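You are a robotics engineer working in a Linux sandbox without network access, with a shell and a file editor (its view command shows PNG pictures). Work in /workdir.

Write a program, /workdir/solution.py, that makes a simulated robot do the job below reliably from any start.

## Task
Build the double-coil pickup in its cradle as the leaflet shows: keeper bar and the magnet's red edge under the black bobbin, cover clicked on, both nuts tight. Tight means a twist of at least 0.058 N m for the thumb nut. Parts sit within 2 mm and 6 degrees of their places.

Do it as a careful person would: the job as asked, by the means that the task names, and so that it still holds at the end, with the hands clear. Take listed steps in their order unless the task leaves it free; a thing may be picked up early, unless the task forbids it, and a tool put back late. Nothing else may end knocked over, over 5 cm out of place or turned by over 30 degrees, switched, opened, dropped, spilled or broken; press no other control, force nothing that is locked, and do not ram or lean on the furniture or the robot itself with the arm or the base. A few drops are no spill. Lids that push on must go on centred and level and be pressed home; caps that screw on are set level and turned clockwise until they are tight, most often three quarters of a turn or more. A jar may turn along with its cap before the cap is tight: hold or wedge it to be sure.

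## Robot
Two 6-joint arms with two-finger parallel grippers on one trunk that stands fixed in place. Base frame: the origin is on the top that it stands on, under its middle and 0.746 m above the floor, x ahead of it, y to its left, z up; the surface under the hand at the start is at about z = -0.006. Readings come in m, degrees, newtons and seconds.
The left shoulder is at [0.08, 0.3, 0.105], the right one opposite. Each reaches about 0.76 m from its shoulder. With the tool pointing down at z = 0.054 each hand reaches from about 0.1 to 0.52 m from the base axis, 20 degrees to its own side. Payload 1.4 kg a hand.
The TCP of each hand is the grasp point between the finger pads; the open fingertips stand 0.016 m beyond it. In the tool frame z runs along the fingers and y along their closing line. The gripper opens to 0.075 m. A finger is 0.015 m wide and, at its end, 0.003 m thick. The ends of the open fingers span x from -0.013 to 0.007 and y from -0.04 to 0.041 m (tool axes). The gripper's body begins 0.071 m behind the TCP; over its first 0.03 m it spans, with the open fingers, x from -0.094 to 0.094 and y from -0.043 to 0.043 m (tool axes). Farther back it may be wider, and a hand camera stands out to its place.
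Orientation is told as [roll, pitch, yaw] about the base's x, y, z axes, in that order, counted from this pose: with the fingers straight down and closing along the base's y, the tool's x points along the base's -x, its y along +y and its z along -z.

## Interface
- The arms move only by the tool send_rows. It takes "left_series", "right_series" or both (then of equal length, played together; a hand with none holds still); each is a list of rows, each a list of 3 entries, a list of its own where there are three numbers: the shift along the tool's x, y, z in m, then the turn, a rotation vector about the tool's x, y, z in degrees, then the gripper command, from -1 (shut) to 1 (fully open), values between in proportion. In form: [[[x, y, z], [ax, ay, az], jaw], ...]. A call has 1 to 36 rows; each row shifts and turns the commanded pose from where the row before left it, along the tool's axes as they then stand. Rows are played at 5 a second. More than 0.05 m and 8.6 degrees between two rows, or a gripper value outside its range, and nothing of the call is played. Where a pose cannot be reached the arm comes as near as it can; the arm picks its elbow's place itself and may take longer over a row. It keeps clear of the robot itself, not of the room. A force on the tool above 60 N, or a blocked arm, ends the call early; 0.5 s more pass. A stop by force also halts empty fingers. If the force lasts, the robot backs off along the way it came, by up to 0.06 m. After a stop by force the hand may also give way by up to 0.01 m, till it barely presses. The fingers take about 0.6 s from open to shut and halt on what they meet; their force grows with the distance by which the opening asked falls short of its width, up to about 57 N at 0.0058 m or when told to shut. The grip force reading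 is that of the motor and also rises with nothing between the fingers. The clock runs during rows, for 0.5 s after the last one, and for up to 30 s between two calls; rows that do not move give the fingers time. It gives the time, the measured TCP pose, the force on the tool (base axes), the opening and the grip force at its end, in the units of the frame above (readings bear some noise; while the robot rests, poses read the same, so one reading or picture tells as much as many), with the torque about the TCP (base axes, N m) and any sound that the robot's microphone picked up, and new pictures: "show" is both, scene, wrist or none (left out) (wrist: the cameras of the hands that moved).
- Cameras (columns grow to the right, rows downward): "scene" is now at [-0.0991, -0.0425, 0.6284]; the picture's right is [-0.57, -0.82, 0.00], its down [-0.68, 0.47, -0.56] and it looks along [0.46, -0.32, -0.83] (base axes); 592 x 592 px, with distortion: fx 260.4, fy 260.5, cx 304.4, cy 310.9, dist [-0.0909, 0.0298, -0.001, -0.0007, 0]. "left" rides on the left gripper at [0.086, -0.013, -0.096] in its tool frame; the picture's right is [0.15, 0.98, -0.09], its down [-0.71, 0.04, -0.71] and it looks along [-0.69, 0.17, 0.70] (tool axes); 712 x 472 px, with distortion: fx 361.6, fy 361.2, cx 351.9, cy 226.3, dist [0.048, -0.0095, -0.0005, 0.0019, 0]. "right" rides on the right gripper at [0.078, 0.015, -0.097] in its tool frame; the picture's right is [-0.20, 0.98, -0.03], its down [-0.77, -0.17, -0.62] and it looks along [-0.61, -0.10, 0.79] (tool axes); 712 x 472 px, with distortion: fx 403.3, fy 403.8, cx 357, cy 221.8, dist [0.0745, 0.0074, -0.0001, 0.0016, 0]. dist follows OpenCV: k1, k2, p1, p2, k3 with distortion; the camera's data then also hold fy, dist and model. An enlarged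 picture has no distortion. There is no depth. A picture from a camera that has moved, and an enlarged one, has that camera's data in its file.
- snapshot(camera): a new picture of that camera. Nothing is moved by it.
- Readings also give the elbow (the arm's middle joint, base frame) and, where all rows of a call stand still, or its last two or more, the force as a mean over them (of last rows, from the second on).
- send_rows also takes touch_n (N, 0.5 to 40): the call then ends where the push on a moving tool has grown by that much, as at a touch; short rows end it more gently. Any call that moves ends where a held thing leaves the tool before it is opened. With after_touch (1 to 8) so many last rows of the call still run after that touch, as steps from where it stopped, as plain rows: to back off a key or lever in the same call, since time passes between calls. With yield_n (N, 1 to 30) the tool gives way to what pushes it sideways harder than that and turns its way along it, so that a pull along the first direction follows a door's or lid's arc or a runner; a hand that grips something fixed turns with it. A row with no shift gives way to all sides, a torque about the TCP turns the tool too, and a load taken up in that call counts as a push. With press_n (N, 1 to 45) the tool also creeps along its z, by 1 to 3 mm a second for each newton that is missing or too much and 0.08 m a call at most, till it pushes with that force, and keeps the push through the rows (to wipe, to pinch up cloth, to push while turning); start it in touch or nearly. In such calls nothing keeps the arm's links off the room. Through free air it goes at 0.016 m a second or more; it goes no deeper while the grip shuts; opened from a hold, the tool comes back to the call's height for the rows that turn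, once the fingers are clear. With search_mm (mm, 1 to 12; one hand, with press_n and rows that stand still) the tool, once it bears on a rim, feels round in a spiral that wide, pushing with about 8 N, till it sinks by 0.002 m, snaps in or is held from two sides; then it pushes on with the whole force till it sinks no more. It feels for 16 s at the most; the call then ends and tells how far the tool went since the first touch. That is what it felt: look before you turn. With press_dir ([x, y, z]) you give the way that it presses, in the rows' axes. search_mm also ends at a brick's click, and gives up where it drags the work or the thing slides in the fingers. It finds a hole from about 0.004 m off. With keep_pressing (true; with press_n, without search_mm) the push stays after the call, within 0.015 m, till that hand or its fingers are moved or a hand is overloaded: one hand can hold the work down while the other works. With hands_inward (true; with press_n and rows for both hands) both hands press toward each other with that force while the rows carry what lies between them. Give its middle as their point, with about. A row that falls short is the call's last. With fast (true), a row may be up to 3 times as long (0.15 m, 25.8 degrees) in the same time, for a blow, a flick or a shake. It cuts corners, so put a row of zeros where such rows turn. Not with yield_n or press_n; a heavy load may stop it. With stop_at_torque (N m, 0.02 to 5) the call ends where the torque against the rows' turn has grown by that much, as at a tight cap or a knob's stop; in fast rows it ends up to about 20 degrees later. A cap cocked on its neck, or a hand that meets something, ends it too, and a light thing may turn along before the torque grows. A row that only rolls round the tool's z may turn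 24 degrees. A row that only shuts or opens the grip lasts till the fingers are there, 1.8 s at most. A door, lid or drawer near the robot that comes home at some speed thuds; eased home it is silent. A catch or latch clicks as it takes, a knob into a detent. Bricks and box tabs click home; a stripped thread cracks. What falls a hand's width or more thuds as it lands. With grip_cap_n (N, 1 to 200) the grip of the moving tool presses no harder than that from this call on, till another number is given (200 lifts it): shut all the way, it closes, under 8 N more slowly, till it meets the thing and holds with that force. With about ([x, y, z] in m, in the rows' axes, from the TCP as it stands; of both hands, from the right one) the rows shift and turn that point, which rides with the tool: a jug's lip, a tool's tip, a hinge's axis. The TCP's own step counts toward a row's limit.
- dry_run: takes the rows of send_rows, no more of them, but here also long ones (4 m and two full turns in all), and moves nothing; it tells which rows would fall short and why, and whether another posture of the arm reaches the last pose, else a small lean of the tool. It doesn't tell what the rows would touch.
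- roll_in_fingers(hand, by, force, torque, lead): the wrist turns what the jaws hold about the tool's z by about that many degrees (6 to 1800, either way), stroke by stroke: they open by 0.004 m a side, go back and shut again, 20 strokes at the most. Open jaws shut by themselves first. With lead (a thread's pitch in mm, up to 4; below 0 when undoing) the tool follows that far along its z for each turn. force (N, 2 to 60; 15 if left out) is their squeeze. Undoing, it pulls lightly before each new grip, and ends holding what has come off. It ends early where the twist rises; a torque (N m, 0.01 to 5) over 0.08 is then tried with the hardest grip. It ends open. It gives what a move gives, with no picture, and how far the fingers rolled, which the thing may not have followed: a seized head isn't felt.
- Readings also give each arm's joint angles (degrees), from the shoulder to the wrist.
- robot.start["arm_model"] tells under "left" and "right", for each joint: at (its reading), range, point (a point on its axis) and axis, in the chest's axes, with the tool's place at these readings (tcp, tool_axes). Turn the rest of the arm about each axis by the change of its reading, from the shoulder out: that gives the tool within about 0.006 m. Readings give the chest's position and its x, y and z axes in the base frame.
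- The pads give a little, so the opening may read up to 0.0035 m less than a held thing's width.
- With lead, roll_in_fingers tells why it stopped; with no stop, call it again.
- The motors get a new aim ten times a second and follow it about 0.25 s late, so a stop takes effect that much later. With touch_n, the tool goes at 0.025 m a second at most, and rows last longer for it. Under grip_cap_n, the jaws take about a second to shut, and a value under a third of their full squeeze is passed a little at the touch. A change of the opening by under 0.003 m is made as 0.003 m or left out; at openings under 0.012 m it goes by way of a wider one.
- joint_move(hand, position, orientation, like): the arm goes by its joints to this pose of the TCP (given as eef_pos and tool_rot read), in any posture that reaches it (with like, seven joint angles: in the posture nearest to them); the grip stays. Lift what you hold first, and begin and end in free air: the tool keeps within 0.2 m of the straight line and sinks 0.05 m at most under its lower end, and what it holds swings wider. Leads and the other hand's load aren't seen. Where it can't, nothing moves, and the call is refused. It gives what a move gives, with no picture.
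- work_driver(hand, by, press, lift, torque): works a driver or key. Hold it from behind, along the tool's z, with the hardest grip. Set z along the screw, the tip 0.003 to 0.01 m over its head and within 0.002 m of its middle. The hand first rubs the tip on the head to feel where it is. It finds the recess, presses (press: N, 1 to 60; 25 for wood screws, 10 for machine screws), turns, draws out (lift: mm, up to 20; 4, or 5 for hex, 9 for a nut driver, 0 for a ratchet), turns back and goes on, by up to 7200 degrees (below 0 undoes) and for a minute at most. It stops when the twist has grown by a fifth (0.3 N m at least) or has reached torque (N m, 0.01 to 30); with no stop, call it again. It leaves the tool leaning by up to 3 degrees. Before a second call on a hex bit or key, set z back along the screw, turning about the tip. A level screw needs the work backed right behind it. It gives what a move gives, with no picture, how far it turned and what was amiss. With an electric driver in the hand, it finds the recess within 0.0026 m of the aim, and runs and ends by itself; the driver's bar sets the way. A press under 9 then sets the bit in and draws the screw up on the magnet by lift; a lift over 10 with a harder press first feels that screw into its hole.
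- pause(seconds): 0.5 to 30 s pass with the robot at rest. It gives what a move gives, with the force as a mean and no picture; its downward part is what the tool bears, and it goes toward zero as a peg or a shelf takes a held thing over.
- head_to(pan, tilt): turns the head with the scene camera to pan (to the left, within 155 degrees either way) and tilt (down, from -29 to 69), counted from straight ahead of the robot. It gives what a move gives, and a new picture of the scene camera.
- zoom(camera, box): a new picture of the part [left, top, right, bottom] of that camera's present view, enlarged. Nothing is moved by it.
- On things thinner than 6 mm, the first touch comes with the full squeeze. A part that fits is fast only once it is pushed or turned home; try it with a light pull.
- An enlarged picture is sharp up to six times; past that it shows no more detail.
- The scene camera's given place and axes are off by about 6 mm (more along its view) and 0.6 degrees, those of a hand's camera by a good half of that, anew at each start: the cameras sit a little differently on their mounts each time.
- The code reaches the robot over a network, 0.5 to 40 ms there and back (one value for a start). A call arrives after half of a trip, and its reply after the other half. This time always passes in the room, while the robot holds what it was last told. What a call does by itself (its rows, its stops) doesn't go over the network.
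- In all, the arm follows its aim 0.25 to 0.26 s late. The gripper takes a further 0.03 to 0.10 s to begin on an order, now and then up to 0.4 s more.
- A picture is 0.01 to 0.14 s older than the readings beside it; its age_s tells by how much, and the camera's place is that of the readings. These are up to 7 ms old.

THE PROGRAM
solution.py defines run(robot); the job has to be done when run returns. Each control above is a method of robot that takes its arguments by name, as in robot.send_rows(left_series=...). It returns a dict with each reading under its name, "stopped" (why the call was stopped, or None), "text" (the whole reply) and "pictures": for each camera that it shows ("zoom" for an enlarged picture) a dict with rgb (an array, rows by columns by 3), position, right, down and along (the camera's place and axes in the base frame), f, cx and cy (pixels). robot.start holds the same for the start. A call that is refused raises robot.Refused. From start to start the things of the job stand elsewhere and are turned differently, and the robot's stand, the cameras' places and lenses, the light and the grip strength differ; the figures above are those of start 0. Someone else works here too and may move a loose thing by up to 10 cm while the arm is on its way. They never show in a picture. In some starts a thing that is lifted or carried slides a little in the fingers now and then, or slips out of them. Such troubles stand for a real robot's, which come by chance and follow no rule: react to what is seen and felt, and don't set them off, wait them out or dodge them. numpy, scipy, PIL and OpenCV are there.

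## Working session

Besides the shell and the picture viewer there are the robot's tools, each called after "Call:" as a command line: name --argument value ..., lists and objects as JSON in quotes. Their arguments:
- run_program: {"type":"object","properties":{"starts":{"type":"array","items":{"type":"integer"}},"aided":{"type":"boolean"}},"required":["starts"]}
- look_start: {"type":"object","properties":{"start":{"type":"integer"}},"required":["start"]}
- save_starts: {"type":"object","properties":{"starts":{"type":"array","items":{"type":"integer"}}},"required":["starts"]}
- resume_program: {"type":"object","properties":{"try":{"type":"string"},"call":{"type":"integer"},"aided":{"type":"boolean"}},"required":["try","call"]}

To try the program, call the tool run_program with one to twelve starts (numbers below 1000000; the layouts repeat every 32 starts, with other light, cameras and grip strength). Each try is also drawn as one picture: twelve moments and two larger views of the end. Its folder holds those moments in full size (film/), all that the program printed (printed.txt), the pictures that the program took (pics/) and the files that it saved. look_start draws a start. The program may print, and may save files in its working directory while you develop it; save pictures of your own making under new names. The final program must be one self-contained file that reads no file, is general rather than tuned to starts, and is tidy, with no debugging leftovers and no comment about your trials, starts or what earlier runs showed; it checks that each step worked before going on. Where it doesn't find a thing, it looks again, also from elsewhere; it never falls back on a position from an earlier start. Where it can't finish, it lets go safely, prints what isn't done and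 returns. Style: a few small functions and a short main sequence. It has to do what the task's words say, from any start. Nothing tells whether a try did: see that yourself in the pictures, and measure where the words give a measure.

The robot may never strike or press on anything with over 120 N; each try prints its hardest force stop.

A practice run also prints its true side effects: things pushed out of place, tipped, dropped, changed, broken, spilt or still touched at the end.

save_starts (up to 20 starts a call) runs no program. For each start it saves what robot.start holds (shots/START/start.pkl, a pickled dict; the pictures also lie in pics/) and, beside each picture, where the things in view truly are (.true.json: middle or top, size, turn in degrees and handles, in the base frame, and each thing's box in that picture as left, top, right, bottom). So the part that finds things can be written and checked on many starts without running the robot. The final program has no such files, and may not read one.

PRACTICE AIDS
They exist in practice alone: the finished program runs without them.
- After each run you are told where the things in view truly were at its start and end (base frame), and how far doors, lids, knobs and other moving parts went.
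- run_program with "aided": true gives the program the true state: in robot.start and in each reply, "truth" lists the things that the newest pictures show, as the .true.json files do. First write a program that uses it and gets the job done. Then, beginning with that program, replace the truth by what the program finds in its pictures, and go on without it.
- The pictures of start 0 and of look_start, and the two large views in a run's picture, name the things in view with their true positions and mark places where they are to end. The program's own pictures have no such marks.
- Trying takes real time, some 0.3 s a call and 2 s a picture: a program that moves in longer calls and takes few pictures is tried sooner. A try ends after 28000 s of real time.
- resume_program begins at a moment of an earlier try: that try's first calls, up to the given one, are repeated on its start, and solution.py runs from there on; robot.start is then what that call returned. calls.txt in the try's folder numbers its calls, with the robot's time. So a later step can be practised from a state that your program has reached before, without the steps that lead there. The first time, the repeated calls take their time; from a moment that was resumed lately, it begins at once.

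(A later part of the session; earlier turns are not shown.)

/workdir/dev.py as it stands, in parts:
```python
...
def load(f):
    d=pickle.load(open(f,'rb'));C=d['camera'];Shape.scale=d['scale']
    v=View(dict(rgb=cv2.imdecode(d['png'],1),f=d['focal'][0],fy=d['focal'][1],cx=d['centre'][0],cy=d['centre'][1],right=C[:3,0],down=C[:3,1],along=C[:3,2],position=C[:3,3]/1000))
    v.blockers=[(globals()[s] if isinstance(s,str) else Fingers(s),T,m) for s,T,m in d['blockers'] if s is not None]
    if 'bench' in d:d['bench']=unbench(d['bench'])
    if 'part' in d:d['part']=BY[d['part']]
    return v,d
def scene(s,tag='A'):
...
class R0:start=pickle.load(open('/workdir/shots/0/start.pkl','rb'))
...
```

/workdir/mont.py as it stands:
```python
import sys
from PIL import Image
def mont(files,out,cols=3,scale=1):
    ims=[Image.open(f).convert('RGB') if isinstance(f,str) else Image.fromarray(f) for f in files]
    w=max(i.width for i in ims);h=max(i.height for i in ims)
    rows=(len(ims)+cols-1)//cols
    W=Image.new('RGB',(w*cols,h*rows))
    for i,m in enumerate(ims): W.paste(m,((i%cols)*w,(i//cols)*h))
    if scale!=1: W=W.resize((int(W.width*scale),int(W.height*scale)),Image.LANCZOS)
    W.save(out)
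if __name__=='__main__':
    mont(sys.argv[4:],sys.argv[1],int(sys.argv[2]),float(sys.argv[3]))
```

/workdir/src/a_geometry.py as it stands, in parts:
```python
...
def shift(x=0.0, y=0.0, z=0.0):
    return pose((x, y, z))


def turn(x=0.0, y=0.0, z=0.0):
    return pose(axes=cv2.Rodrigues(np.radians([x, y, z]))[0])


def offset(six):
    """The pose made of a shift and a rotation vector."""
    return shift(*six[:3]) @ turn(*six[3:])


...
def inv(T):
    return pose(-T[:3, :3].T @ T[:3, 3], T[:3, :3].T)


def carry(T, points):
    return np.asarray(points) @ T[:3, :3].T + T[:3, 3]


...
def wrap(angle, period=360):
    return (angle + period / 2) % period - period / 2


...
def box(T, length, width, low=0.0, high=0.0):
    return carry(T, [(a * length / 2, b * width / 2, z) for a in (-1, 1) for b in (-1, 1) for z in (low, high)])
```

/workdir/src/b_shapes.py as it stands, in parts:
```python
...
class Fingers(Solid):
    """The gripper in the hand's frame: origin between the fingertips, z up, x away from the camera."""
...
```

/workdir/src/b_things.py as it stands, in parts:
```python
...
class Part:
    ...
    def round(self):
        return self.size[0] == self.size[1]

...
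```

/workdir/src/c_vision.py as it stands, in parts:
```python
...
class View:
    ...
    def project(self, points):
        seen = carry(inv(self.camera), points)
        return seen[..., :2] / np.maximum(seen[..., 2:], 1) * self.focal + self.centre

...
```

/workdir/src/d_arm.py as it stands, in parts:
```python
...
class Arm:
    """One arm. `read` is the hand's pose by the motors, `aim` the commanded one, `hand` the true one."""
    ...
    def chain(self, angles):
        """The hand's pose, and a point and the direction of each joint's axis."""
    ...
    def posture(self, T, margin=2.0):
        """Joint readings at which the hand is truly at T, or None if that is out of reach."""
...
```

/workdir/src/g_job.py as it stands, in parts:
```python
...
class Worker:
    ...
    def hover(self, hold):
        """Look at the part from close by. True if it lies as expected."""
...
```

Call:
run_program --starts '[97,109,99,104]' --aided true

```text
start 97: the program ran to its end; ended at 1294 s after 748 calls; force stops 0; side effects: none; picture: runs/034_start97/film.png
truly, at the start (base frame, m): maple spacer middle [0.177, -0.225, 0.017], turned -114.0 degrees; steel keeper bar middle [0.229, -0.234, 0.017], turned -75.0 degrees; bar magnet middle [0.287, -0.245, 0.017], turned 62.0 degrees; black bobbin middle [0.353, -0.119, 0.014], turned 69.0 degrees; cream bobbin middle [0.079, -0.101, 0.0], turned -164.0 degrees; mounting ring middle [0.145, -0.488, 0.017], turned 49.0 degrees; pickup cover middle [0.274, -0.47, 0.016], turned 178.0 degrees; brass control plate middle [0.41, 0.395, 0.015], turned -101.0 degrees; alloy jig middle [0.326, 0.22, 0.017], turned -101.0 degrees; green tone pot middle [0.303, 0.361, 0.029], turned -101.0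 degrees; control plate work board middle [0.326, 0.22, 0.008], turned -101.0 degrees; blue volume pot middle [0.313, 0.409, 0.029], turned -101.0 degrees; double-coil pickup leaflet middle [0.479, -0.473, 0.131], turned -102.0 degrees; toggle switch middle [0.326, 0.456, 0.032], turned -101.0 degrees; control plate leaflet middle [0.574, 0.17, 0.131], turned -101.0 degrees; pickup base plate middle [0.208, -0.358, 0.032], turned -101.0 degrees
truly, at the end (base frame, m): black bobbin middle [0.214, -0.363, 0.035], turned 79.0 degrees; cream bobbin middle [0.196, -0.36, 0.035], turned -101.0 degrees; mounting ring middle [0.206, -0.361, 0.036], turned -101.0 degrees; pickup cover middle [0.206, -0.361, 0.034], turned -101.0 degrees; thumb nut middle [0.214, -0.32, 0.044], turned -79.0 degrees; green tone pot middle [0.303, 0.361, 0.029], turned -101.0 degrees; blue volume pot middle [0.313, 0.409, 0.029], turned -101.0 degrees; toggle switch middle [0.326, 0.456, 0.032], turned -101.0 degrees; brass control plate middle [0.41, 0.395, 0.015], turned -101.0 degrees; alloy jig middle [0.326, 0.22, 0.017], turned -101.0 degrees; control plate work board middle [0.326, 0.22, 0.008], turned -101.0 degrees; folded red t-shirt middle [-0.018, -0.785, 0.024], turned -100.0 degrees; folded red t-shirt middle [0.0, -0.784, 0.003], turned -103.0 degrees; large ring nut middle [0.258, 0.099, 0.017], turned -101.0 degrees; black dome knob middle [0.331, 0.055, 0.023], turned -101.0 degrees; control plate leaflet middle [0.574, 0.17, 0.131], turned -101.0 degrees

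start 109: the program ran to its end; ended at 1767 s after 1099 calls; force stops 0; side effects: none; picture: runs/034_start109/film.png
truly, at the start (base frame, m): maple spacer middle [0.285, -0.184, 0.018], turned -87.0 degrees; steel keeper bar middle [0.235, -0.186, 0.018], turned -94.0 degrees; bar magnet middle [0.338, -0.181, 0.018], turned -76.0 degrees; black bobbin middle [0.176, -0.058, 0.009], turned 58.0 degrees; cream bobbin middle [0.285, -0.065, 0.015], turned -47.0 degrees; mounting ring middle [0.258, -0.447, 0.019], turned 104.0 degrees; height sleeve middle [0.231, -0.549, 0.024], turned -89.0 degrees; height sleeve middle [0.275, -0.548, 0.024], turned -89.0 degrees; pickup cover middle [0.176, -0.418, 0.012], turned -76.0 degrees; control plate leaflet middle [0.54, 0.281, 0.123], turned -89.0 degrees; alloy jig middle [0.286, 0.278, 0.018], turned -89.0 degrees; control plate work board middle [0.286, 0.278, 0.009], turned -89.0 degrees; folded red t-shirt middle [0.163, -0.777, 0.025], turned -88.0 degrees; folded red t-shirt middle [0.18, -0.772, 0.005], turned -91.0 degrees; brass control plate middle [0.332, 0.468, 0.017], turned -89.0 degrees; black dome knob middle [0.326, 0.117, 0.024], turned -89.0 degrees
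truly, at the end (base frame, m): black bobbin middle [0.302, -0.311, 0.037], turned 90.0 degrees; cream bobbin middle [0.284, -0.311, 0.037], turned -90.0 degrees; mounting ring middle [0.294, -0.311, 0.038], turned -90.0 degrees; pickup cover middle [0.294, -0.311, 0.036], turned -90.0 degrees; thumb nut middle [0.294, -0.269, 0.045], turned -79.0 degrees; green tone pot middle [0.234, 0.412, 0.03], turned -89.0 degrees; blue volume pot middle [0.234, 0.461, 0.03], turned -89.0 degrees; alloy jig middle [0.286, 0.278, 0.018], turned -89.0 degrees; toggle switch middle [0.236, 0.511, 0.034], turned -89.0 degrees; brass control plate middle [0.332, 0.468, 0.017], turned -89.0 degrees; control plate work board middle [0.286, 0.278, 0.009], turned -89.0 degrees; large ring nut middle [0.245, 0.145, 0.019], turned -89.0 degrees; black dome knob middle [0.326, 0.117, 0.024], turned -89.0 degrees; control plate leaflet middle [0.54, 0.281, 0.123], turned -89.0 degrees; small black ring nut middle [0.246, 0.095, 0.019], turned -89.0 degrees; cream dome knob middle [0.327, 0.064, 0.024], turned -89.0 degrees

start 99: the program ran to its end; ended at 1360 s after 721 calls; force stops 0; side effects: none; picture: runs/034_start99/film.png
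truly, at the start (base frame, m): maple spacer middle [0.259, -0.189, 0.015], turned -76.0 degrees; steel keeper bar middle [0.311, -0.177, 0.015], turned 86.0 degrees; bar magnet middle [0.363, -0.177, 0.015], turned 101.0 degrees; black bobbin middle [0.422, -0.026, -0.001], turned 106.0 degrees; cream bobbin middle [0.309, -0.036, 0.012], turned 40.0 degrees; mounting ring middle [0.305, -0.441, 0.016], turned -101.0 degrees; pickup cover middle [0.232, -0.46, 0.008], turned 93.0 degrees; control plate leaflet middle [0.509, 0.313, 0.117], turned -83.0 degrees; alloy jig middle [0.257, 0.282, 0.016], turned -83.0 degrees; control plate work board middle [0.257, 0.282, 0.007], turned -83.0 degrees; folded red t-shirt middle [0.254, -0.781, 0.023], turned -82.0 degrees; folded red t-shirt middle [0.27, -0.774, 0.002], turned -84.0 degrees; black dome knob middle [0.317, 0.121, 0.023], turned -83.0 degrees; brass control plate middle [0.281, 0.482, 0.015], turned -83.0 degrees; large ring nut middle [0.23, 0.14, 0.017], turned -83.0 degrees; cream dome knob middle [0.324, 0.066, 0.023], turned -83.0 degrees
truly, at the end (base frame, m): black bobbin middle [0.34, -0.302, 0.033], turned 96.0 degrees; cream bobbin middle [0.322, -0.304, 0.033], turned 96.0 degrees; mounting ring middle [0.331, -0.304, 0.035], turned 96.0 degrees; pickup cover middle [0.331, -0.303, 0.033], turned -83.0 degrees; thumb nut middle [0.326, -0.263, 0.042], turned -71.0 degrees; thumb nut middle [0.336, -0.344, 0.042], turned 87.0 degrees; green tone pot middle [0.188, 0.413, 0.029], turned -83.0 degrees; brass control plate middle [0.281, 0.482, 0.015], turned -83.0 degrees; alloy jig middle [0.257, 0.282, 0.016], turned -83.0 degrees; control plate work board middle [0.257, 0.282, 0.007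], turned -83.0 degrees; control plate leaflet middle [0.509, 0.313, 0.117], turned -83.0 degrees; large ring nut middle [0.23, 0.14, 0.017], turned -83.0 degrees; black dome knob middle [0.317, 0.121, 0.023], turned -83.0 degrees; small black ring nut middle [0.237, 0.089, 0.017], turned -83.0 degrees; cream dome knob middle [0.324, 0.066, 0.023], turned -83.0 degrees; small silver ring nut middle [0.243, 0.038, 0.017], turned -83.0 degrees

start 104: the program ran to its end; ended at 1183 s after 674 calls; force stops 0; side effects: none; picture: runs/034_start104/film.png
truly, at the start (base frame, m): maple spacer middle [0.303, -0.022, 0.022], turned 120.0 degrees; steel keeper bar middle [0.248, -0.014, 0.022], turned -91.0 degrees; bar magnet middle [0.356, -0.018, 0.022], turned 96.0 degrees; black bobbin middle [0.283, 0.082, 0.019], turned 64.0 degrees; cream bobbin middle [0.217, 0.121, 0.019], turned 89.0 degrees; mounting ring middle [0.276, -0.289, 0.023], turned -113.0 degrees; pickup cover middle [0.18, -0.143, 0.015], turned -7.0 degrees; thumb nut middle [0.336, -0.387, 0.025], turned 31.0 degrees; thumb nut middle [0.38, -0.387, 0.025], turned 3.0 degrees; black dome knob middle [0.342, 0.284, 0.027], turned -89.0 degrees; cream dome knob middle [0.343, 0.231, 0.027], turned -89.0 degrees; large ring nut middle [0.262, 0.311, 0.022], turned -89.0 degrees; small black ring nut middle [0.263, 0.262, 0.022], turned -89.0 degrees; small silver ring nut middle [0.263, 0.214, 0.022], turned -89.0 degrees; pickup base plate middle [0.311, -0.148, 0.038], turned -89.0 degrees; alloy jig middle [0.302, 0.442, 0.021], turned -89.0 degrees
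truly, at the end (base frame, m): black bobbin middle [0.32, -0.148, 0.041], turned 90.0 degrees; cream bobbin middle [0.301, -0.148, 0.041], turned 90.0 degrees; mounting ring middle [0.311, -0.148, 0.042], turned -90.0 degrees; pickup cover middle [0.311, -0.148, 0.04], turned 91.0 degrees; thumb nut middle [0.311, -0.105, 0.05], turned -79.0 degrees; alloy jig middle [0.302, 0.442, 0.021], turned -89.0 degrees; large ring nut middle [0.262, 0.311, 0.022], turned -89.0 degrees; control plate work board middle [0.302, 0.442, 0.012], turned -89.0 degrees; small black ring nut middle [0.263, 0.262, 0.022], turned -89.0 degrees; black dome knob middle [0.342, 0.284, 0.027], turned -89.0 degrees; small silver ring nut middle [0.263, 0.214, 0.022], turned -89.0 degrees; cream dome knob middle [0.343, 0.231, 0.027], turned -89.0 degrees; control plate leaflet middle [0.556, 0.446, 0.128], turned -89.0 degrees; folded red t-shirt middle [0.181, -0.614, 0.029], turned -88.0 degrees; folded red t-shirt middle [0.198, -0.608, 0.008], turned -91.0 degrees
```

```bash
cd /workdir; for s in 97 109 99 104; do echo == $s; ./S $s "SLID|laid|TROUBLE|TEXT|CRASH|Error|spent|pressed" 150; ./L $s SUNK | awk '{for(i=1;i<=NF;i++) if($i=="pecks") printf "%s ", $(i+1)}'; echo; done
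```

```text
== 97
96 laid [-0.3 -0.5 5.3 -0.2 -0.2 0.1] 1.72
299 TEXT send_rows heard: snap
302 pressed 48.21 True
728 TEXT send_rows stopped in row 10 (right hand): the held thing left the tool; the commanded pose is now the measured one
735 TEXT send_rows stopped in row 11 (right hand): the held thing left the tool; the commanded pose is now the measured one
741 TEXT send_rows stopped in row 8 (right hand): the held thing left the tool; the commanded pose is now the measured one
2 4 2 2 2 2 2 2 2 2 2 
== 109
92 SLID 0.56 0.76 [1.85 -0.02 -0.16 -0.02 -2.95 -0.06]
181 pressed 11.23 False
553 TROUBLE the cream does not go on
574 laid [-0.4 0.8 1.8 0 -0.1 0] 2.59
628 laid [0.5 0.5 1.2 0.2 -0.3 -0.1] 1.66
687 TEXT send_rows heard: snap
689 pressed 45.47 True
1079 TEXT send_rows stopped in row 8 (right hand): the held thing left the tool; the commanded pose is now the measured one
1084 TEXT send_rows stopped in row 9 (right hand): the held thing left the tool; the commanded pose is now the measured one
2 2 3 2 2 2 2 2 2 2 2 
== 99
166 laid [-0.2 0.1 0.5 0 -0.2 0.1] 3.99
180 laid [-0.7 -5.4 21.9 -1.7 -0.9 0] 7.0
313 TEXT send_rows heard: snap
320 pressed 45.72 True
2 2 2 2 2 2 2 2 2 2 2 
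== 104
211 laid [0.9 0.4 1.4 0.2 -0.1 -0.2] 2.08
297 TEXT send_rows heard: snap
300 pressed 43.06 True
460 SLID 0.66 0.8 [-1.43 -0.16 1.97 0.06 -0.89 0.01]
506 SLID 0.58 0.71 [-0.71 -0.12 1.71 0.06 0.24 0]
592 TEXT send_rows stopped in row 14 (right hand): the held thing left the tool; the commanded pose is now the measured one
2 2 1 2 2 2 2 2 2 3 2 
```

View /workdir/runs/034_start97/film.png

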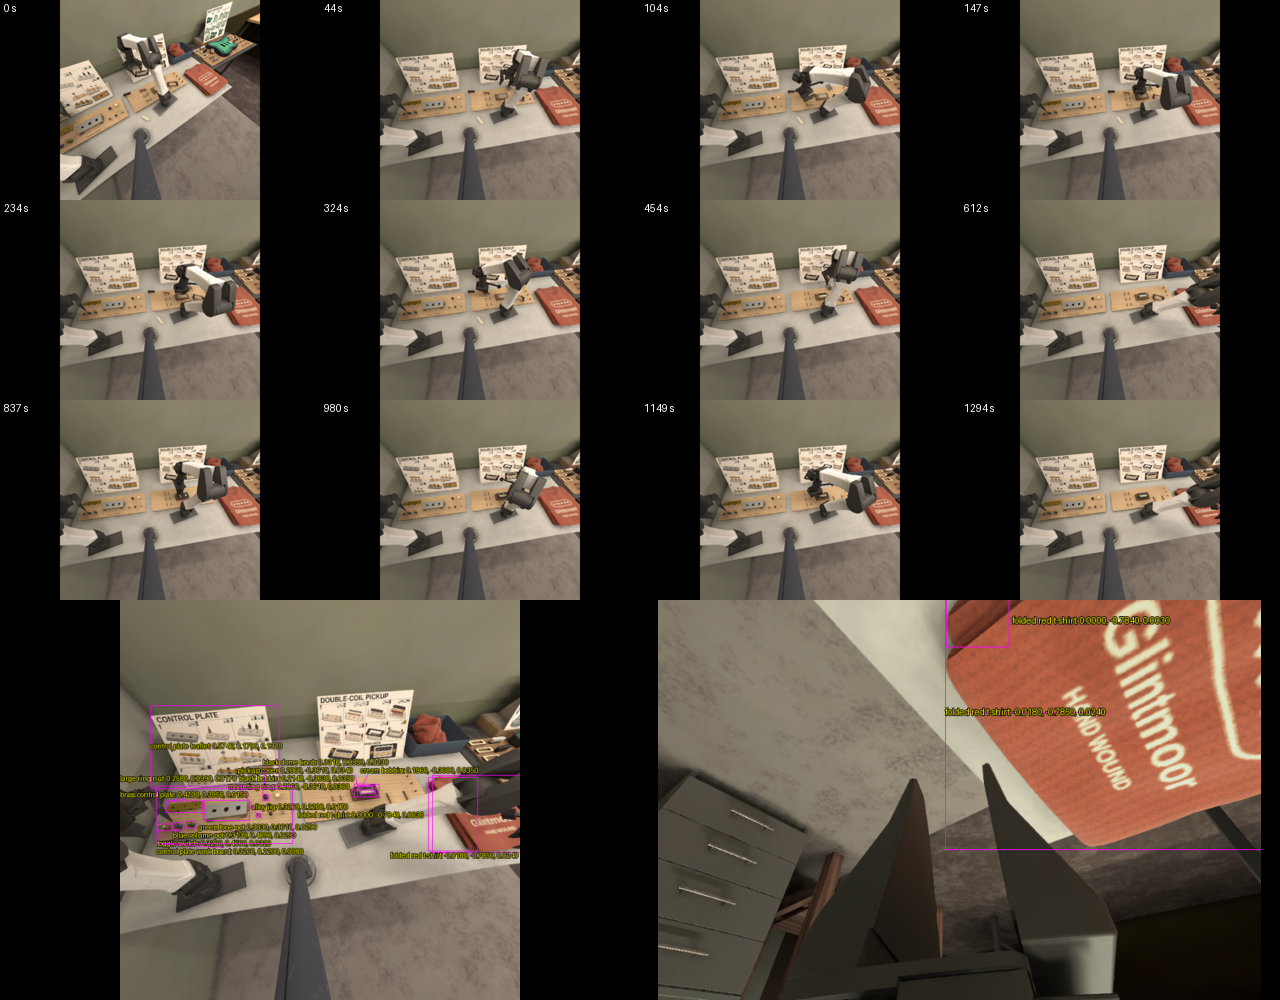

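```bash
cd /workdir && for s in 97 109 99 104; do echo == $s; ./L $s "\] gap" | awk '{printf "%s%s%s ", $4,$5,$6}' | sed 's/(0.0/(/g; s/\.0)/)/g'; echo; done; ./M 99 176 182; ./M 97 88 97
```

```text
== 97
3.25(42,21) 2.9(42,-176) 2.89(41,-16) 2.55(41,150) 1.9(41,-51) 2.17(41,113) 1.64(4,-88) 1.52(4,77) 1.39(4,-128) 1.22(4,43) 1.12(39,-158) 0.22(39,5) 0.19(39,-80) 0.12(39,-110) 0.12(39,-114) 0.06(39,-116) 2.2(42,76) 1.99(42,-123) 1.58(41,38) 1.48(41,-161) 1.08(41,0) 0.94(41,161) 0.2(4,-35) 0.27(4,125) 0.06(4,-73) -0.23(4,86) -1.11(39,-110) -1.13(39,50) -1.37(39,-58) -0.72(39,-60) -1.41(39,-76) -1.17(39,-79) 
== 109
3.55(43,-83) 3.08(43,77) 2.8(43,-122) 2.75(42,37) 2.22(42,-163) 1.96(42,-3) 1.83(42,158) 1.82(41,-42) 1.61(41,119) 1.06(41,-80) 0.93(41,80) 0.84(41,-44) 0.85(41,-52) 0.82(4,-57) 1.82(43,-60) 1.58(43,100) 1.31(43,-99) 0.56(43,60) 0.3(42,-140) 0.02(42,18) -0.29(42,175) -0.59(41,-24) -0.83(41,135) -1.14(41,-66) -1.38(41,93) -1.51(41,-45) -1.47(41,-46) -1.05(4,-52) -1.53(4,-79) 
== 99
3.99(4,32) 3.78(4,-167) 3.42(4,-6) 3.44(4,154) 3.16(39,-44) 2.95(39,115) 2.7(39,-84) 2.32(39,75) 1.98(38,-122) 1.64(38,38) 1.33(38,-161) 1.12(37,0) 0.83(37,161) 0.93(37,93) 0.89(37,88) 0.88(37,87) 2.06(4,-109) 2.05(4,51) 1.83(4,-148) 1.53(4,13) 1.28(39,174) 1.06(39,-25) 0.72(39,136) 0.5(39,-62) 0.18(38,98) -0.1(38,-100) -0.37(38,59) -0.59(38,-139) -0.87(37,21) -0.95(37,-65) -0.89(37,-68) -0.92(37,-69) -0.88(37,-71) 
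== 104
3.27(47,-163) 2.97(47,-3) 2.96(47,159) 2.63(46,-40) 2.27(46,118) 2.19(46,-79) 1.92(46,82) 1.62(45,-117) 0.99(45,42) 0.77(45,-158) 0.69(45,85) 0.69(45,79) 0.71(45,77) 0.66(45,50) 3.13(47,57) 2.83(47,-143) 2.51(47,14) 2.23(46,172) 1.98(46,-29) 1.67(46,130) 1.42(46,-69) 1.13(45,92) 0.82(45,-108) 0.48(45,50) 0.57(45,-77) 0.55(45,-78) 0.59(45,-79) 
176 [173.9 -543.7 -0.2 -26 -29.2 -80.2] lag [0 -0.1 0.3 0 0 -0.2] F [-0.1 0.5 0.1] w 74.9 0.0
177 [174.3 -543.8 -0.7 -25.8 -29.3 -80.] lag [0.6 -0.1 0.8 0 -0.1 -0.1] F [-1.1 0.6 0.5] w 74.9 0.0
178 [174.4 -543.8 -0.6 -25.8 -29.3 -80.] lag [0.7 -0.1 0.9 0 -0.1 -0.1] F [-0.6 0.0 0.8] w 64.4 22.8
179 [173 -549.3 30.1 34.8 22.1 -108.6] lag [0.5 -1.5 6.4 -1 -0.3 0.] F [0.5 2.7 2.0] w 64.4 22.4
180 [174.3 -547.9 25.2 34.9 21.1 -108.5] lag [-0.3 -6.3 12.8 -2.3 -1 0.1] F [-1.7 3.0 7.1] w 64.4 22.5
181 [174.5 -548.2 29 35.3 20.7 -108.4] lag [-0.1 -6.4 16.7 -2.3 -1.5 -0.] F [-0.8 -0.8 0.8] w 72.2 0.1
182 [170.5 -554.7 34.7 35 18.5 -108.3] lag [0.5 0.7 -3.1 0.6 0.2 -0.1] F [0.2 0.4 -1.5] w 72.2 0.0
88 [176.8 -226.9 11.6 -0.1 -0.2 -24.7] lag [0.2 -0.1 0 0 0.2 -0.2] F [-0.3 -0.8 1.4] w 71.1 0.1
89 [176.1 -226.7 11.6 -0.2 -0.2 -24.6] lag [-0.5 0.1 0 -0.1 0.1 -0.1] F [-0.7 -0.1 0.3] w 60.0 21.1
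90 [228.6 -543.9 29.4 -0.6 -0.5 -11.8] lag [0.2 0.6 3.2 -0.5 -0.4 -0.1] F [-0.8 0.5 1.4] w 60.0 21.5
91 [227 -544.4 15.5 0.2 0.4 -11.8] lag [-1.2 0.2 1.2 0 0.3 -0.1] F [-1.5 1.6 0.4] w 60.0 20.6
92 [228.6 -544.5 13.6 0.1 -0.1 -11.8] lag [-0.7 -0.1 1.2 0 0 -0.2] F [2.1 -1.2 -0.5] w 60.0 20.5
93 [228.8 -544.2 11.2 0.1 0 -11.8] lag [-0.4 -0.3 0.8 0.1 0.1 -0.2] F [0.0 -1.2 0.4] w 60.0 21.2
94 [229.6 -543.6 9.4 0.1 -0.2 -11.6] lag [0.7 0.1 1 0.1 -0.1 0.] F [1.1 -1.5 2.3] w 60.0 20.9
95 [229.4 -543.8 9.4 -0.2 -0.3 -11.6] lag [1.3 0.3 2.8 -0.2 -0.3 0.1] F [-0.3 -2.2 1.0] w 60.0 21.2
96 [228.2 -544.5 9.4 -0.2 -0.2 -11.7] lag [0.7 -0.2 4.8 -0.3 -0.3 0.1] F [-0.2 0.1 2.1] w 60.0 20.9
97 [228.2 -546.1 9.8 -0.7 -0.1 -11.7] lag [0.8 -1.9 5.2 -0.8 -0.2 0.1] F [0.0 -0.3 3.0] w 68.1 0.0
```

```bash
cd /workdir && ./L 109 "PLAN|hover|gripped|INSPECT|SUNK|watch" 150 | awk -F'[][ ]' '$2>200 && $2<660' | awk 'NR<22 || NR>32'
```

```text
[215 361s] watch 0.83 0.84 held [-0.5 -0.2 0.2 -0.1] 0.69 trim [0.3 0.4 -0.2] off [-1. 0. 19.6 -0.1 0. -0.2] F -0.6
[234 389s] watch 0.85 0.82 held [-0.5 -0.1 0.2 -0.1] 0.7 trim [0.6 0.5 -0.4] off [0.4 -0.7 15.2 -0.1 -0.1 -0.1] F 0.1
[236 393s] SUNK black bobbin pecks 2 [-0. 0.2 11.8 0. -0. 0.1] -1.1
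[240 396s] INSPECT black bobbin 0.66 0.84 423 [-0.2 -0. 0.1 -0.2 -0.2 0.2] [16. 0. 1.]
[240 396s] PLAN cream bobbin 0 right [0. 0. 7. 0. 0. 0.] spare 10 lean 0.03 None
[243 403s] hover cream bobbin 0.77 [1. 0.1 1.5 -0.2 0. 0.1] tilt 0.15
[251 416s] gripped 16.3 17.36 [0.32 -0.43 -0.1 -0.06 0.01 0.05] 0.55
[254 422s] watch 0.78 0.77 held [-0. 0.2 -0.1 0.3] 0.82 trim [0.2 -0.1 -0.] off [-0.6 -0. 26.1 -0.1 0. -0.5] F -0.85
[269 444s] watch 0.77 0.79 held [-0. 0.2 -0. 0.3] 0.6 trim [0.2 -0.7 0.1] off [-1. -1.5 24.2 0. 0.2 0.1] F 1.88
[284 466s] watch 0.78 0.8 held [-0. 0.2 -0.1 0.5] 0.6 trim [-0.3 -0.8 0.1] off [-1. -1.7 23.9 0. 0.3 0.1] F 7.08
[299 488s] watch 0.77 0.77 held [-0. 0.2 -0.1 0.6] 0.59 trim [-0.1 0.2 0.1] off [-1.1 -2. 23.7 -0.2 0.2 0.2] F 5.28
[314 509s] watch 0.77 0.78 held [0. 0.1 -0.1 0.8] 0.62 trim [-0.2 0.4 -0.] off [-1.1 -2.2 23.7 0.1 0.1 0.1] F 6.88
[329 531s] watch 0.74 0.75 held [0. 0.1 -0.1 0.8] 0.58 trim [-0.3 0.2 -0.] off [-1.1 -2.3 23.6 -0. -0. 0.] F 7.38
[344 553s] watch 0.74 0.76 held [0.1 0.1 -0.1 0.9] 0.61 trim [-0.4 0.2 0.] off [-1. -2.5 23.4 -0.1 0.2 -0.] F 6.58
[359 575s] watch 0.73 0.75 held [0.1 0.1 -0.1 0.9] 0.58 trim [-0.4 -0.2 -0.] off [-1. -2.8 23.5 0.1 -0.1 -0.3] F 6.18
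[374 597s] watch 0.71 0.73 held [0.1 0.1 -0.1 0.9] 0.6 trim [-0.4 -0.1 0.] off [-1.1 -2.7 23.4 0. 0.1 0.2] F 6.88
[389 619s] watch 0.74 0.75 held [0.1 0.1 -0.1 0.9] 0.57 trim [-0.4 0.2 -0.] off [-1.1 -2.9 23.5 -0.1 0.1 -0.1] F 5.98
[404 641s] watch 0.72 0.72 held [0.1 0.1 -0.1 0.9] 0.59 trim [-0.6 0.1 -0.] off [-1.1 -2.9 23.4 -0.1 0.1 0.] F 6.48
[419 662s] watch 0.7 0.74 held [0.1 0.1 -0.1 0.9] 0.56 trim [-0.3 -0.5 -0.] off [-1.1 -3. 23.4 0. -0. 0.] F 4.98
[434 685s] watch 0.72 0.72 held [0.1 0.1 -0.1 0.8] 0.64 trim [-0.6 -0.7 -0.] off [-0.9 -2.9 23.3 -0.1 0.1 -0.1] F 4.38
[449 706s] watch 0.69 0.71 held [0.1 0.1 -0.1 0.9] 0.6 trim [-0.5 -0.7 -0.] off [-0.7 -3.1 23.2 0.1 -0.1 -0.1] F 6.48
[605 935s] watch 0.76 0.75 held [0. 0. 0.1 -0.] 0.63 trim [-0.8 0.3 -0.1] off [-0.5 -0. 15.7 -0.1 0.1 0.] F 2.01
[605 935s] SUNK cream bobbin pecks 2 [-0.5 -0. 15.7 -0.1 0.1 0.] 2.01
[609 939s] INSPECT cream bobbin 0.6 0.77 419 [0.4 -0.2 0.8 -0.7 -0. 0.3] [82. -4. 27.]
[609 939s] PLAN cover 15 right [0. 0. 8. -0. -0. -90.] spare 10 lean 22.59 [-216. 0. -10. 0. 0. 180.]
[612 952s] hover cover 0.61 [-1.2 -2.4 -3.2 -0.3 0.1 -3.8] tilt 22.44
[620 964s] gripped 69.1 69.53 [-0.79 -0.29 0.19 -0.08 -0.05 0.02] 0.13
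[630 982s] PLAN cover 0 right [0. 0. 6. 0. 0. 0.] spare 10 lean 0.0 None
[633 989s] hover cover 0.73 [0.6 0.7 -0.4 0.1 0.3 -0.2] tilt 0.31
[642 1003s] gripped 39.0 39.39 [-0.37 -0.8 0.68 -0.05 0.02 0.06] -0.51
[645 1009s] watch 0.72 0.75 held [0.5 -0. 0.1 -0.1] 0.58 trim [-0.9 0.6 -0.] off [0.5 2.2 29.8 0.4 -0.1 -0.2] F -1.21
[655 1023s] watch 0.74 0.73 held [0.6 -0.1 0.1 -0.2] 0.68 trim [-0.8 0.2 -0.1] off [-0.2 -0.4 24.7 -0. 0. 0.3] F -1.05
```

```bash
cd /workdir && ./L 99 "PLAN black|hover black|laid" 170; ls runs/034_start99/dbg | awk -F_ '$1>150 && $1<200' | tr '\n' ' '; ./P <<'E'
from dev import *
H=offset(np.array([174.3,-547.9,25.2,34.9,21.1,-108.5]))
P=carry(H,Fingers.BULK);i=np.argsort(P[:,2])[:4];print(np.c_[Fingers.BULK[i],P[i]].round())
print(carry(H,[(-95,25,88),(-95,-25,88),(0,0,100)]).round())
f=sorted(glob.glob('runs/034_start99/dbg/*hover.pkl'))[4];v,d=load(f)
for n,t in d['truth'].items():
    if 'shirt' in n or 'bin' in n.split() or 'box' in n:print(n,[(x['centre'],x['size'],x['yaw'],x['foot_top_z']) for x in t])
print(sorted(d['truth']))
E
```

```text
[133 237s] PLAN black bobbin 62 right [0. -0. 8. -127. 127. 0.] spare 10 lean 0.09 [212. -193. -12. 127. -127. -0.]
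[136 274s] hover black bobbin 0.85 [2.3 1.4 0.1 -0.1 -0.1 -0.] tilt 179.94
[166 326s] laid [-0.2 0.1 0.5 0. -0.2 0.1] 3.99
[168 329s] PLAN black bobbin 58 right [0. -1. 7. -107. 107. 35.] spare 10 lean 36.0 [216. -195. -12. 62. -107. -78.]
[171 360s] hover black bobbin 0.83 [-0.7 0.5 -0.3 0.4 0. 0.] tilt 179.62
[180 378s] laid [-0.7 -5.4 21.9 -1.7 -0.9 0.] 7.0
[182 382s] PLAN black bobbin 50 right [0. -4. 4. -56. 56. 77.] spare 10 lean 18.0 [214. -195. -18. 13. -47. -144.]
[185 415s] hover black bobbin 0.91 [-8.6 -22.4 -2.6 86.1 -27.2 8.6] tilt 0.21
[185 415s] PLAN black bobbin 1 right [0. 0. 3. 0. 0. 180.] spare 10 lean 0.21 None
[188 426s] hover black bobbin 0.93 [0.4 -0.7 0.3 0. 0.2 0.2] tilt 0.21
0171_hover.jpg 0171_hover.pkl 0173_measure.jpg 0173_measure.pkl 0185_hover.jpg 0185_hover.pkl 0188_hover.jpg 0188_hover.pkl 0190_measure.jpg 0190_measure.pkl 0198_watch.pkl 0198_work.jpg [[  45.  -45.   34.  111. -582.   26.]
 [  45.  -34.   34.  121. -587.   27.]
 [  57.  -45.   43.  105. -596.   27.]
 [  70.  -45.   52.   99. -611.   27.]]
[[ 205. -531.  152.]
 [ 159. -511.  151.]
 [ 150. -599.  107.]]
folded red t-shirt [([0.27, -0.774, 0.002], [0.286, 0.372, 0.02], -84.0, [-0.01, 0.015]), ([0.254, -0.781, 0.023], [0.286, 0.372, 0.02], -82.0, [0.013, 0.032])]
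['alloy jig', 'bar magnet', 'black bobbin', 'black dome knob', 'brass control plate', 'control plate leaflet', 'control plate work board', 'cream bobbin', 'cream dome knob', 'double-coil pickup leaflet', 'folded red t-shirt', 'green tone pot', 'height sleeve', 'humbucker work board', 'large ring nut', 'maple spacer', 'mounting ring', 'pickup base plate', 'pickup cover', 'small black ring nut', 'small silver ring nut', 'steel keeper bar', 'thumb nut']
```

```bash
cd /workdir && ./P <<'E'
from dev import *
v,d=load(glob.glob('runs/034_start99/dbg/*scene.pkl')[0])
im=v.rgb.copy()
H=offset(np.array([174.3,-547.9,25.2,34.9,21.1,-108.5]))
a=Arm(R0,'right');q=a.posture(H,-10);print(q,a.chain(q)[1].round())
for p in v.project(carry(H,Fingers.BULK)*[1,1,0]+[0,0,20]):cv2.circle(im,tuple(int(x) for x in p),2,(255,0,0),-1)
for p in v.project(carry(H,Fingers(64).skin)*[1,1,0]+[0,0,20]):cv2.circle(im,tuple(int(x) for x in p),2,(0,0,255),-1)
cv2.imwrite('tmp/a.png',im[300:,900:,::-1])
E
grep -E "^(179|180|181) " runs/034_start99/calls.txt | cut -c1-300
```

```text
[-81.43  38.63  87.94  83.4   71.62  26.07] [[  60. -300.   64.]
 [  63. -320.  105.]
 [  87. -483.  311.]
 [ 122. -713.  214.]
 [ 122. -710.  130.]
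 [ 125. -658.  120.]]
179 376.1 s send_rows
180 378.0 s send_rows
181 380.0 s send_rows
```

View /workdir/tmp/a.png

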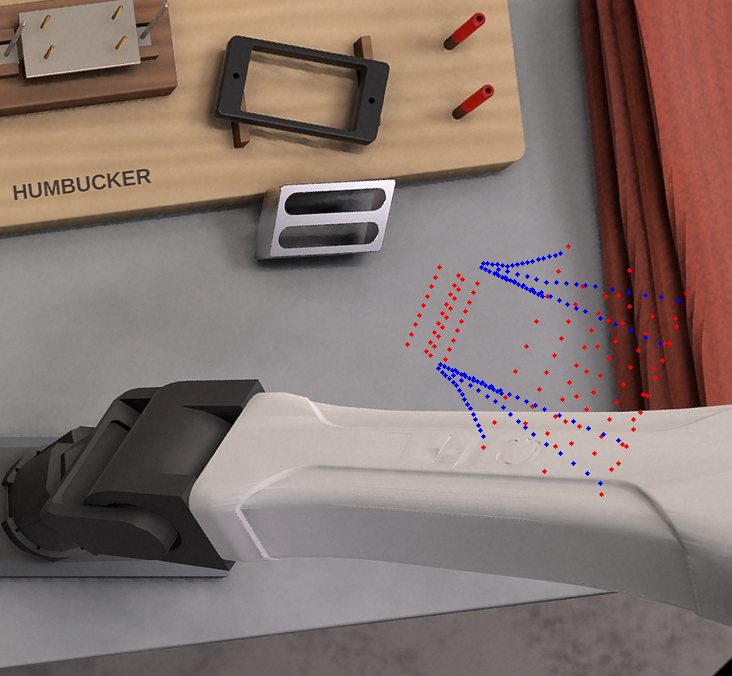

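```bash
cd /workdir && ./P <<'E'
from dev import *
from collections import defaultdict
R=defaultdict(list)
for s in range(32):
    th=[t for c in('scene','left','right') for t in json.load(open(f'shots/{s}/pics/000_{c}.true.json'))['things']]
    t=[t for t in th if t['name'] in('humbucker work board','pickup base plate')]
    if not t:continue
    t=t[0];yaw=wrap(t['yaw']+90,180)-90
    C=shift(*np.array(t['centre'][:2])*1000)@turn(z=yaw)
    for u in th:
        if max(u['size'])>.11:
            P=carry(inv(C),box(shift(*np.array(u['centre'])*1000)@turn(z=u['yaw']),*np.array(u['size'][:2])*1000))
            R[u['name']].append(np.r_[P.min(0)[:2],P.max(0)[:2],u['foot_top_z'][1]*1000])
for n,r in R.items():r=np.array(r);print(n,len(r),r.min(0).round(),r.max(0).round())
E
```

```text
Traceback (most recent call last):
  File "<stdin>", line 11, in <module>
KeyError: 'size'
```

```bash
cd /workdir && ./P <<'E'
from dev import *
from collections import defaultdict
R=defaultdict(list)
for s in range(32):
    th=[t for c in('scene','left','right') for t in json.load(open(f'shots/{s}/pics/000_{c}.true.json'))['things']]
    t=[t for t in th if t['name'] in('humbucker work board','pickup base plate')]
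    if not t:continue
    t=t[0];yaw=wrap(t['yaw']+90,180)-90
    C=shift(*np.array(t['centre'][:2])*1000)@turn(z=yaw)
    for u in th:
        if 'size' not in u:print(u['name'],end=';');continue
        if max(u['size'])>.11:
            P=carry(inv(C),box(shift(*np.array(u['centre'])*1000)@turn(z=u['yaw']),*np.array(u['size'][:2])*1000))
            R[u['name']].append(np.r_[P.min(0)[:2],P.max(0)[:2],u['foot_top_z'][1]*1000])
print()
for n,r in R.items():r=np.array(r);print(n,len(r),r.min(0).round(),r.max(0).round())
E
```

```text
red t-shirt;red t-shirt;red t-shirt;
brass control plate 30 [-880.   24. -716.   58.   16.] [-849.   38. -703.   74.   23.]
double-coil pickup leaflet 48 [-288.  125.  125.  309.  239.] [-89. 186. 301. 409. 286.]
alloy jig 36 [-684.  -38. -506.   29.   25.] [-674.  -27. -493.   44.   33.]
control plate work board 36 [-883. -105. -328.   91.   21.] [-852.  -89. -296.  115.   28.]
humbucker work board 39 [-295. -106.  264.   94.   21.] [-264.  -95.  296.  106.   33.]
control plate leaflet 45 [-818.  149. -395.  342.  239.] [-783.  167. -362.  362.  286.]
```

```bash
cd /workdir && ./P <<'E'
from dev import *
seen=set()
for r in sorted(glob.glob('runs/0[23]*')):
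    fs=sorted(glob.glob(r+'/dbg/*.pkl'))
    if not fs:continue
    T=pickle.load(open(fs[-1],'rb'))['truth']
    if 'humbucker work board' not in T or 'folded red t-shirt' not in T:continue
    t=T['humbucker work board'][0];C=shift(*np.array(t['centre'][:2])*1000)@turn(z=wrap(t['yaw']+90,180)-90)
    P=np.vstack([carry(inv(C),box(shift(*np.array(u['centre'])*1000)@turn(z=u['yaw']),*np.array(u['size'][:2])*1000)) for u in T['folded red t-shirt']])
    print(r[-8:],np.r_[P.min(0)[:2],P.max(0)[:2]].round(),round(1000*(max(u['foot_top_z'][1] for u in T['folded red t-shirt'])-t['foot_top_z'][0])),end=' | ');seen|=set(T)
print(seen)
E
```

```text
_start46 [ 313. -325.  611.   69.] 40 | _start48 [ 313. -324.  614.   73.] 39 | _start50 [ 313. -325.  614.   71.] 39 | _start62 [ 313. -324.  611.   70.] 39 | _start23 [ 313. -326.  610.   69.] 39 | _start23 [ 299. -325.  596.   70.] 39 | _start23 [ 313. -311.  605.   66.] 21 | 6_start8 [ 309. -327.  610.   70.] 39 | _start66 [ 313. -307.  606.   70.] 22 | _start78 [ 318. -325.  611.   52.] 40 | _start94 [ 318. -324.  611.   53.] 39 | start126 [ 313. -307.  606.   70.] 22 | _start67 [ 318. -323.  610.   54.] 39 | _start73 [ 309. -326.  610.   71.] 40 | _start76 [ 318. -324.  611.   53.] 40 | _start77 [ 309. -328.  609.   69.] 39 | _start81 [ 312. -324.  610.   70.] 39 | _start67 [ 313. -323.  610.   71.] 39 | start109 [ 309. -328.  609.   69.] 39 | _start97 [ 310. -302.  603.   75.] 22 | _start99 [ 313. -322.  611.   72.] 39 | {'large ring nut', 'steel keeper bar', 'black dome knob', 'pickup cover', 'humbucker work board', 'height sleeve', 'mounting ring', 'pickup base plate', 'folded red t-shirt', 'bar magnet', 'control plate work board', 'control plate leaflet', 'black bobbin', 'green tone pot', 'thumb nut', 'maple spacer', 'brass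 control plate', 'blue volume pot', 'cream dome knob', 'small black ring nut', 'red t-shirt', 'toggle switch', 'cream bobbin', 'small silver ring nut', 'double-coil pickup leaflet', 'alloy jig'}
```

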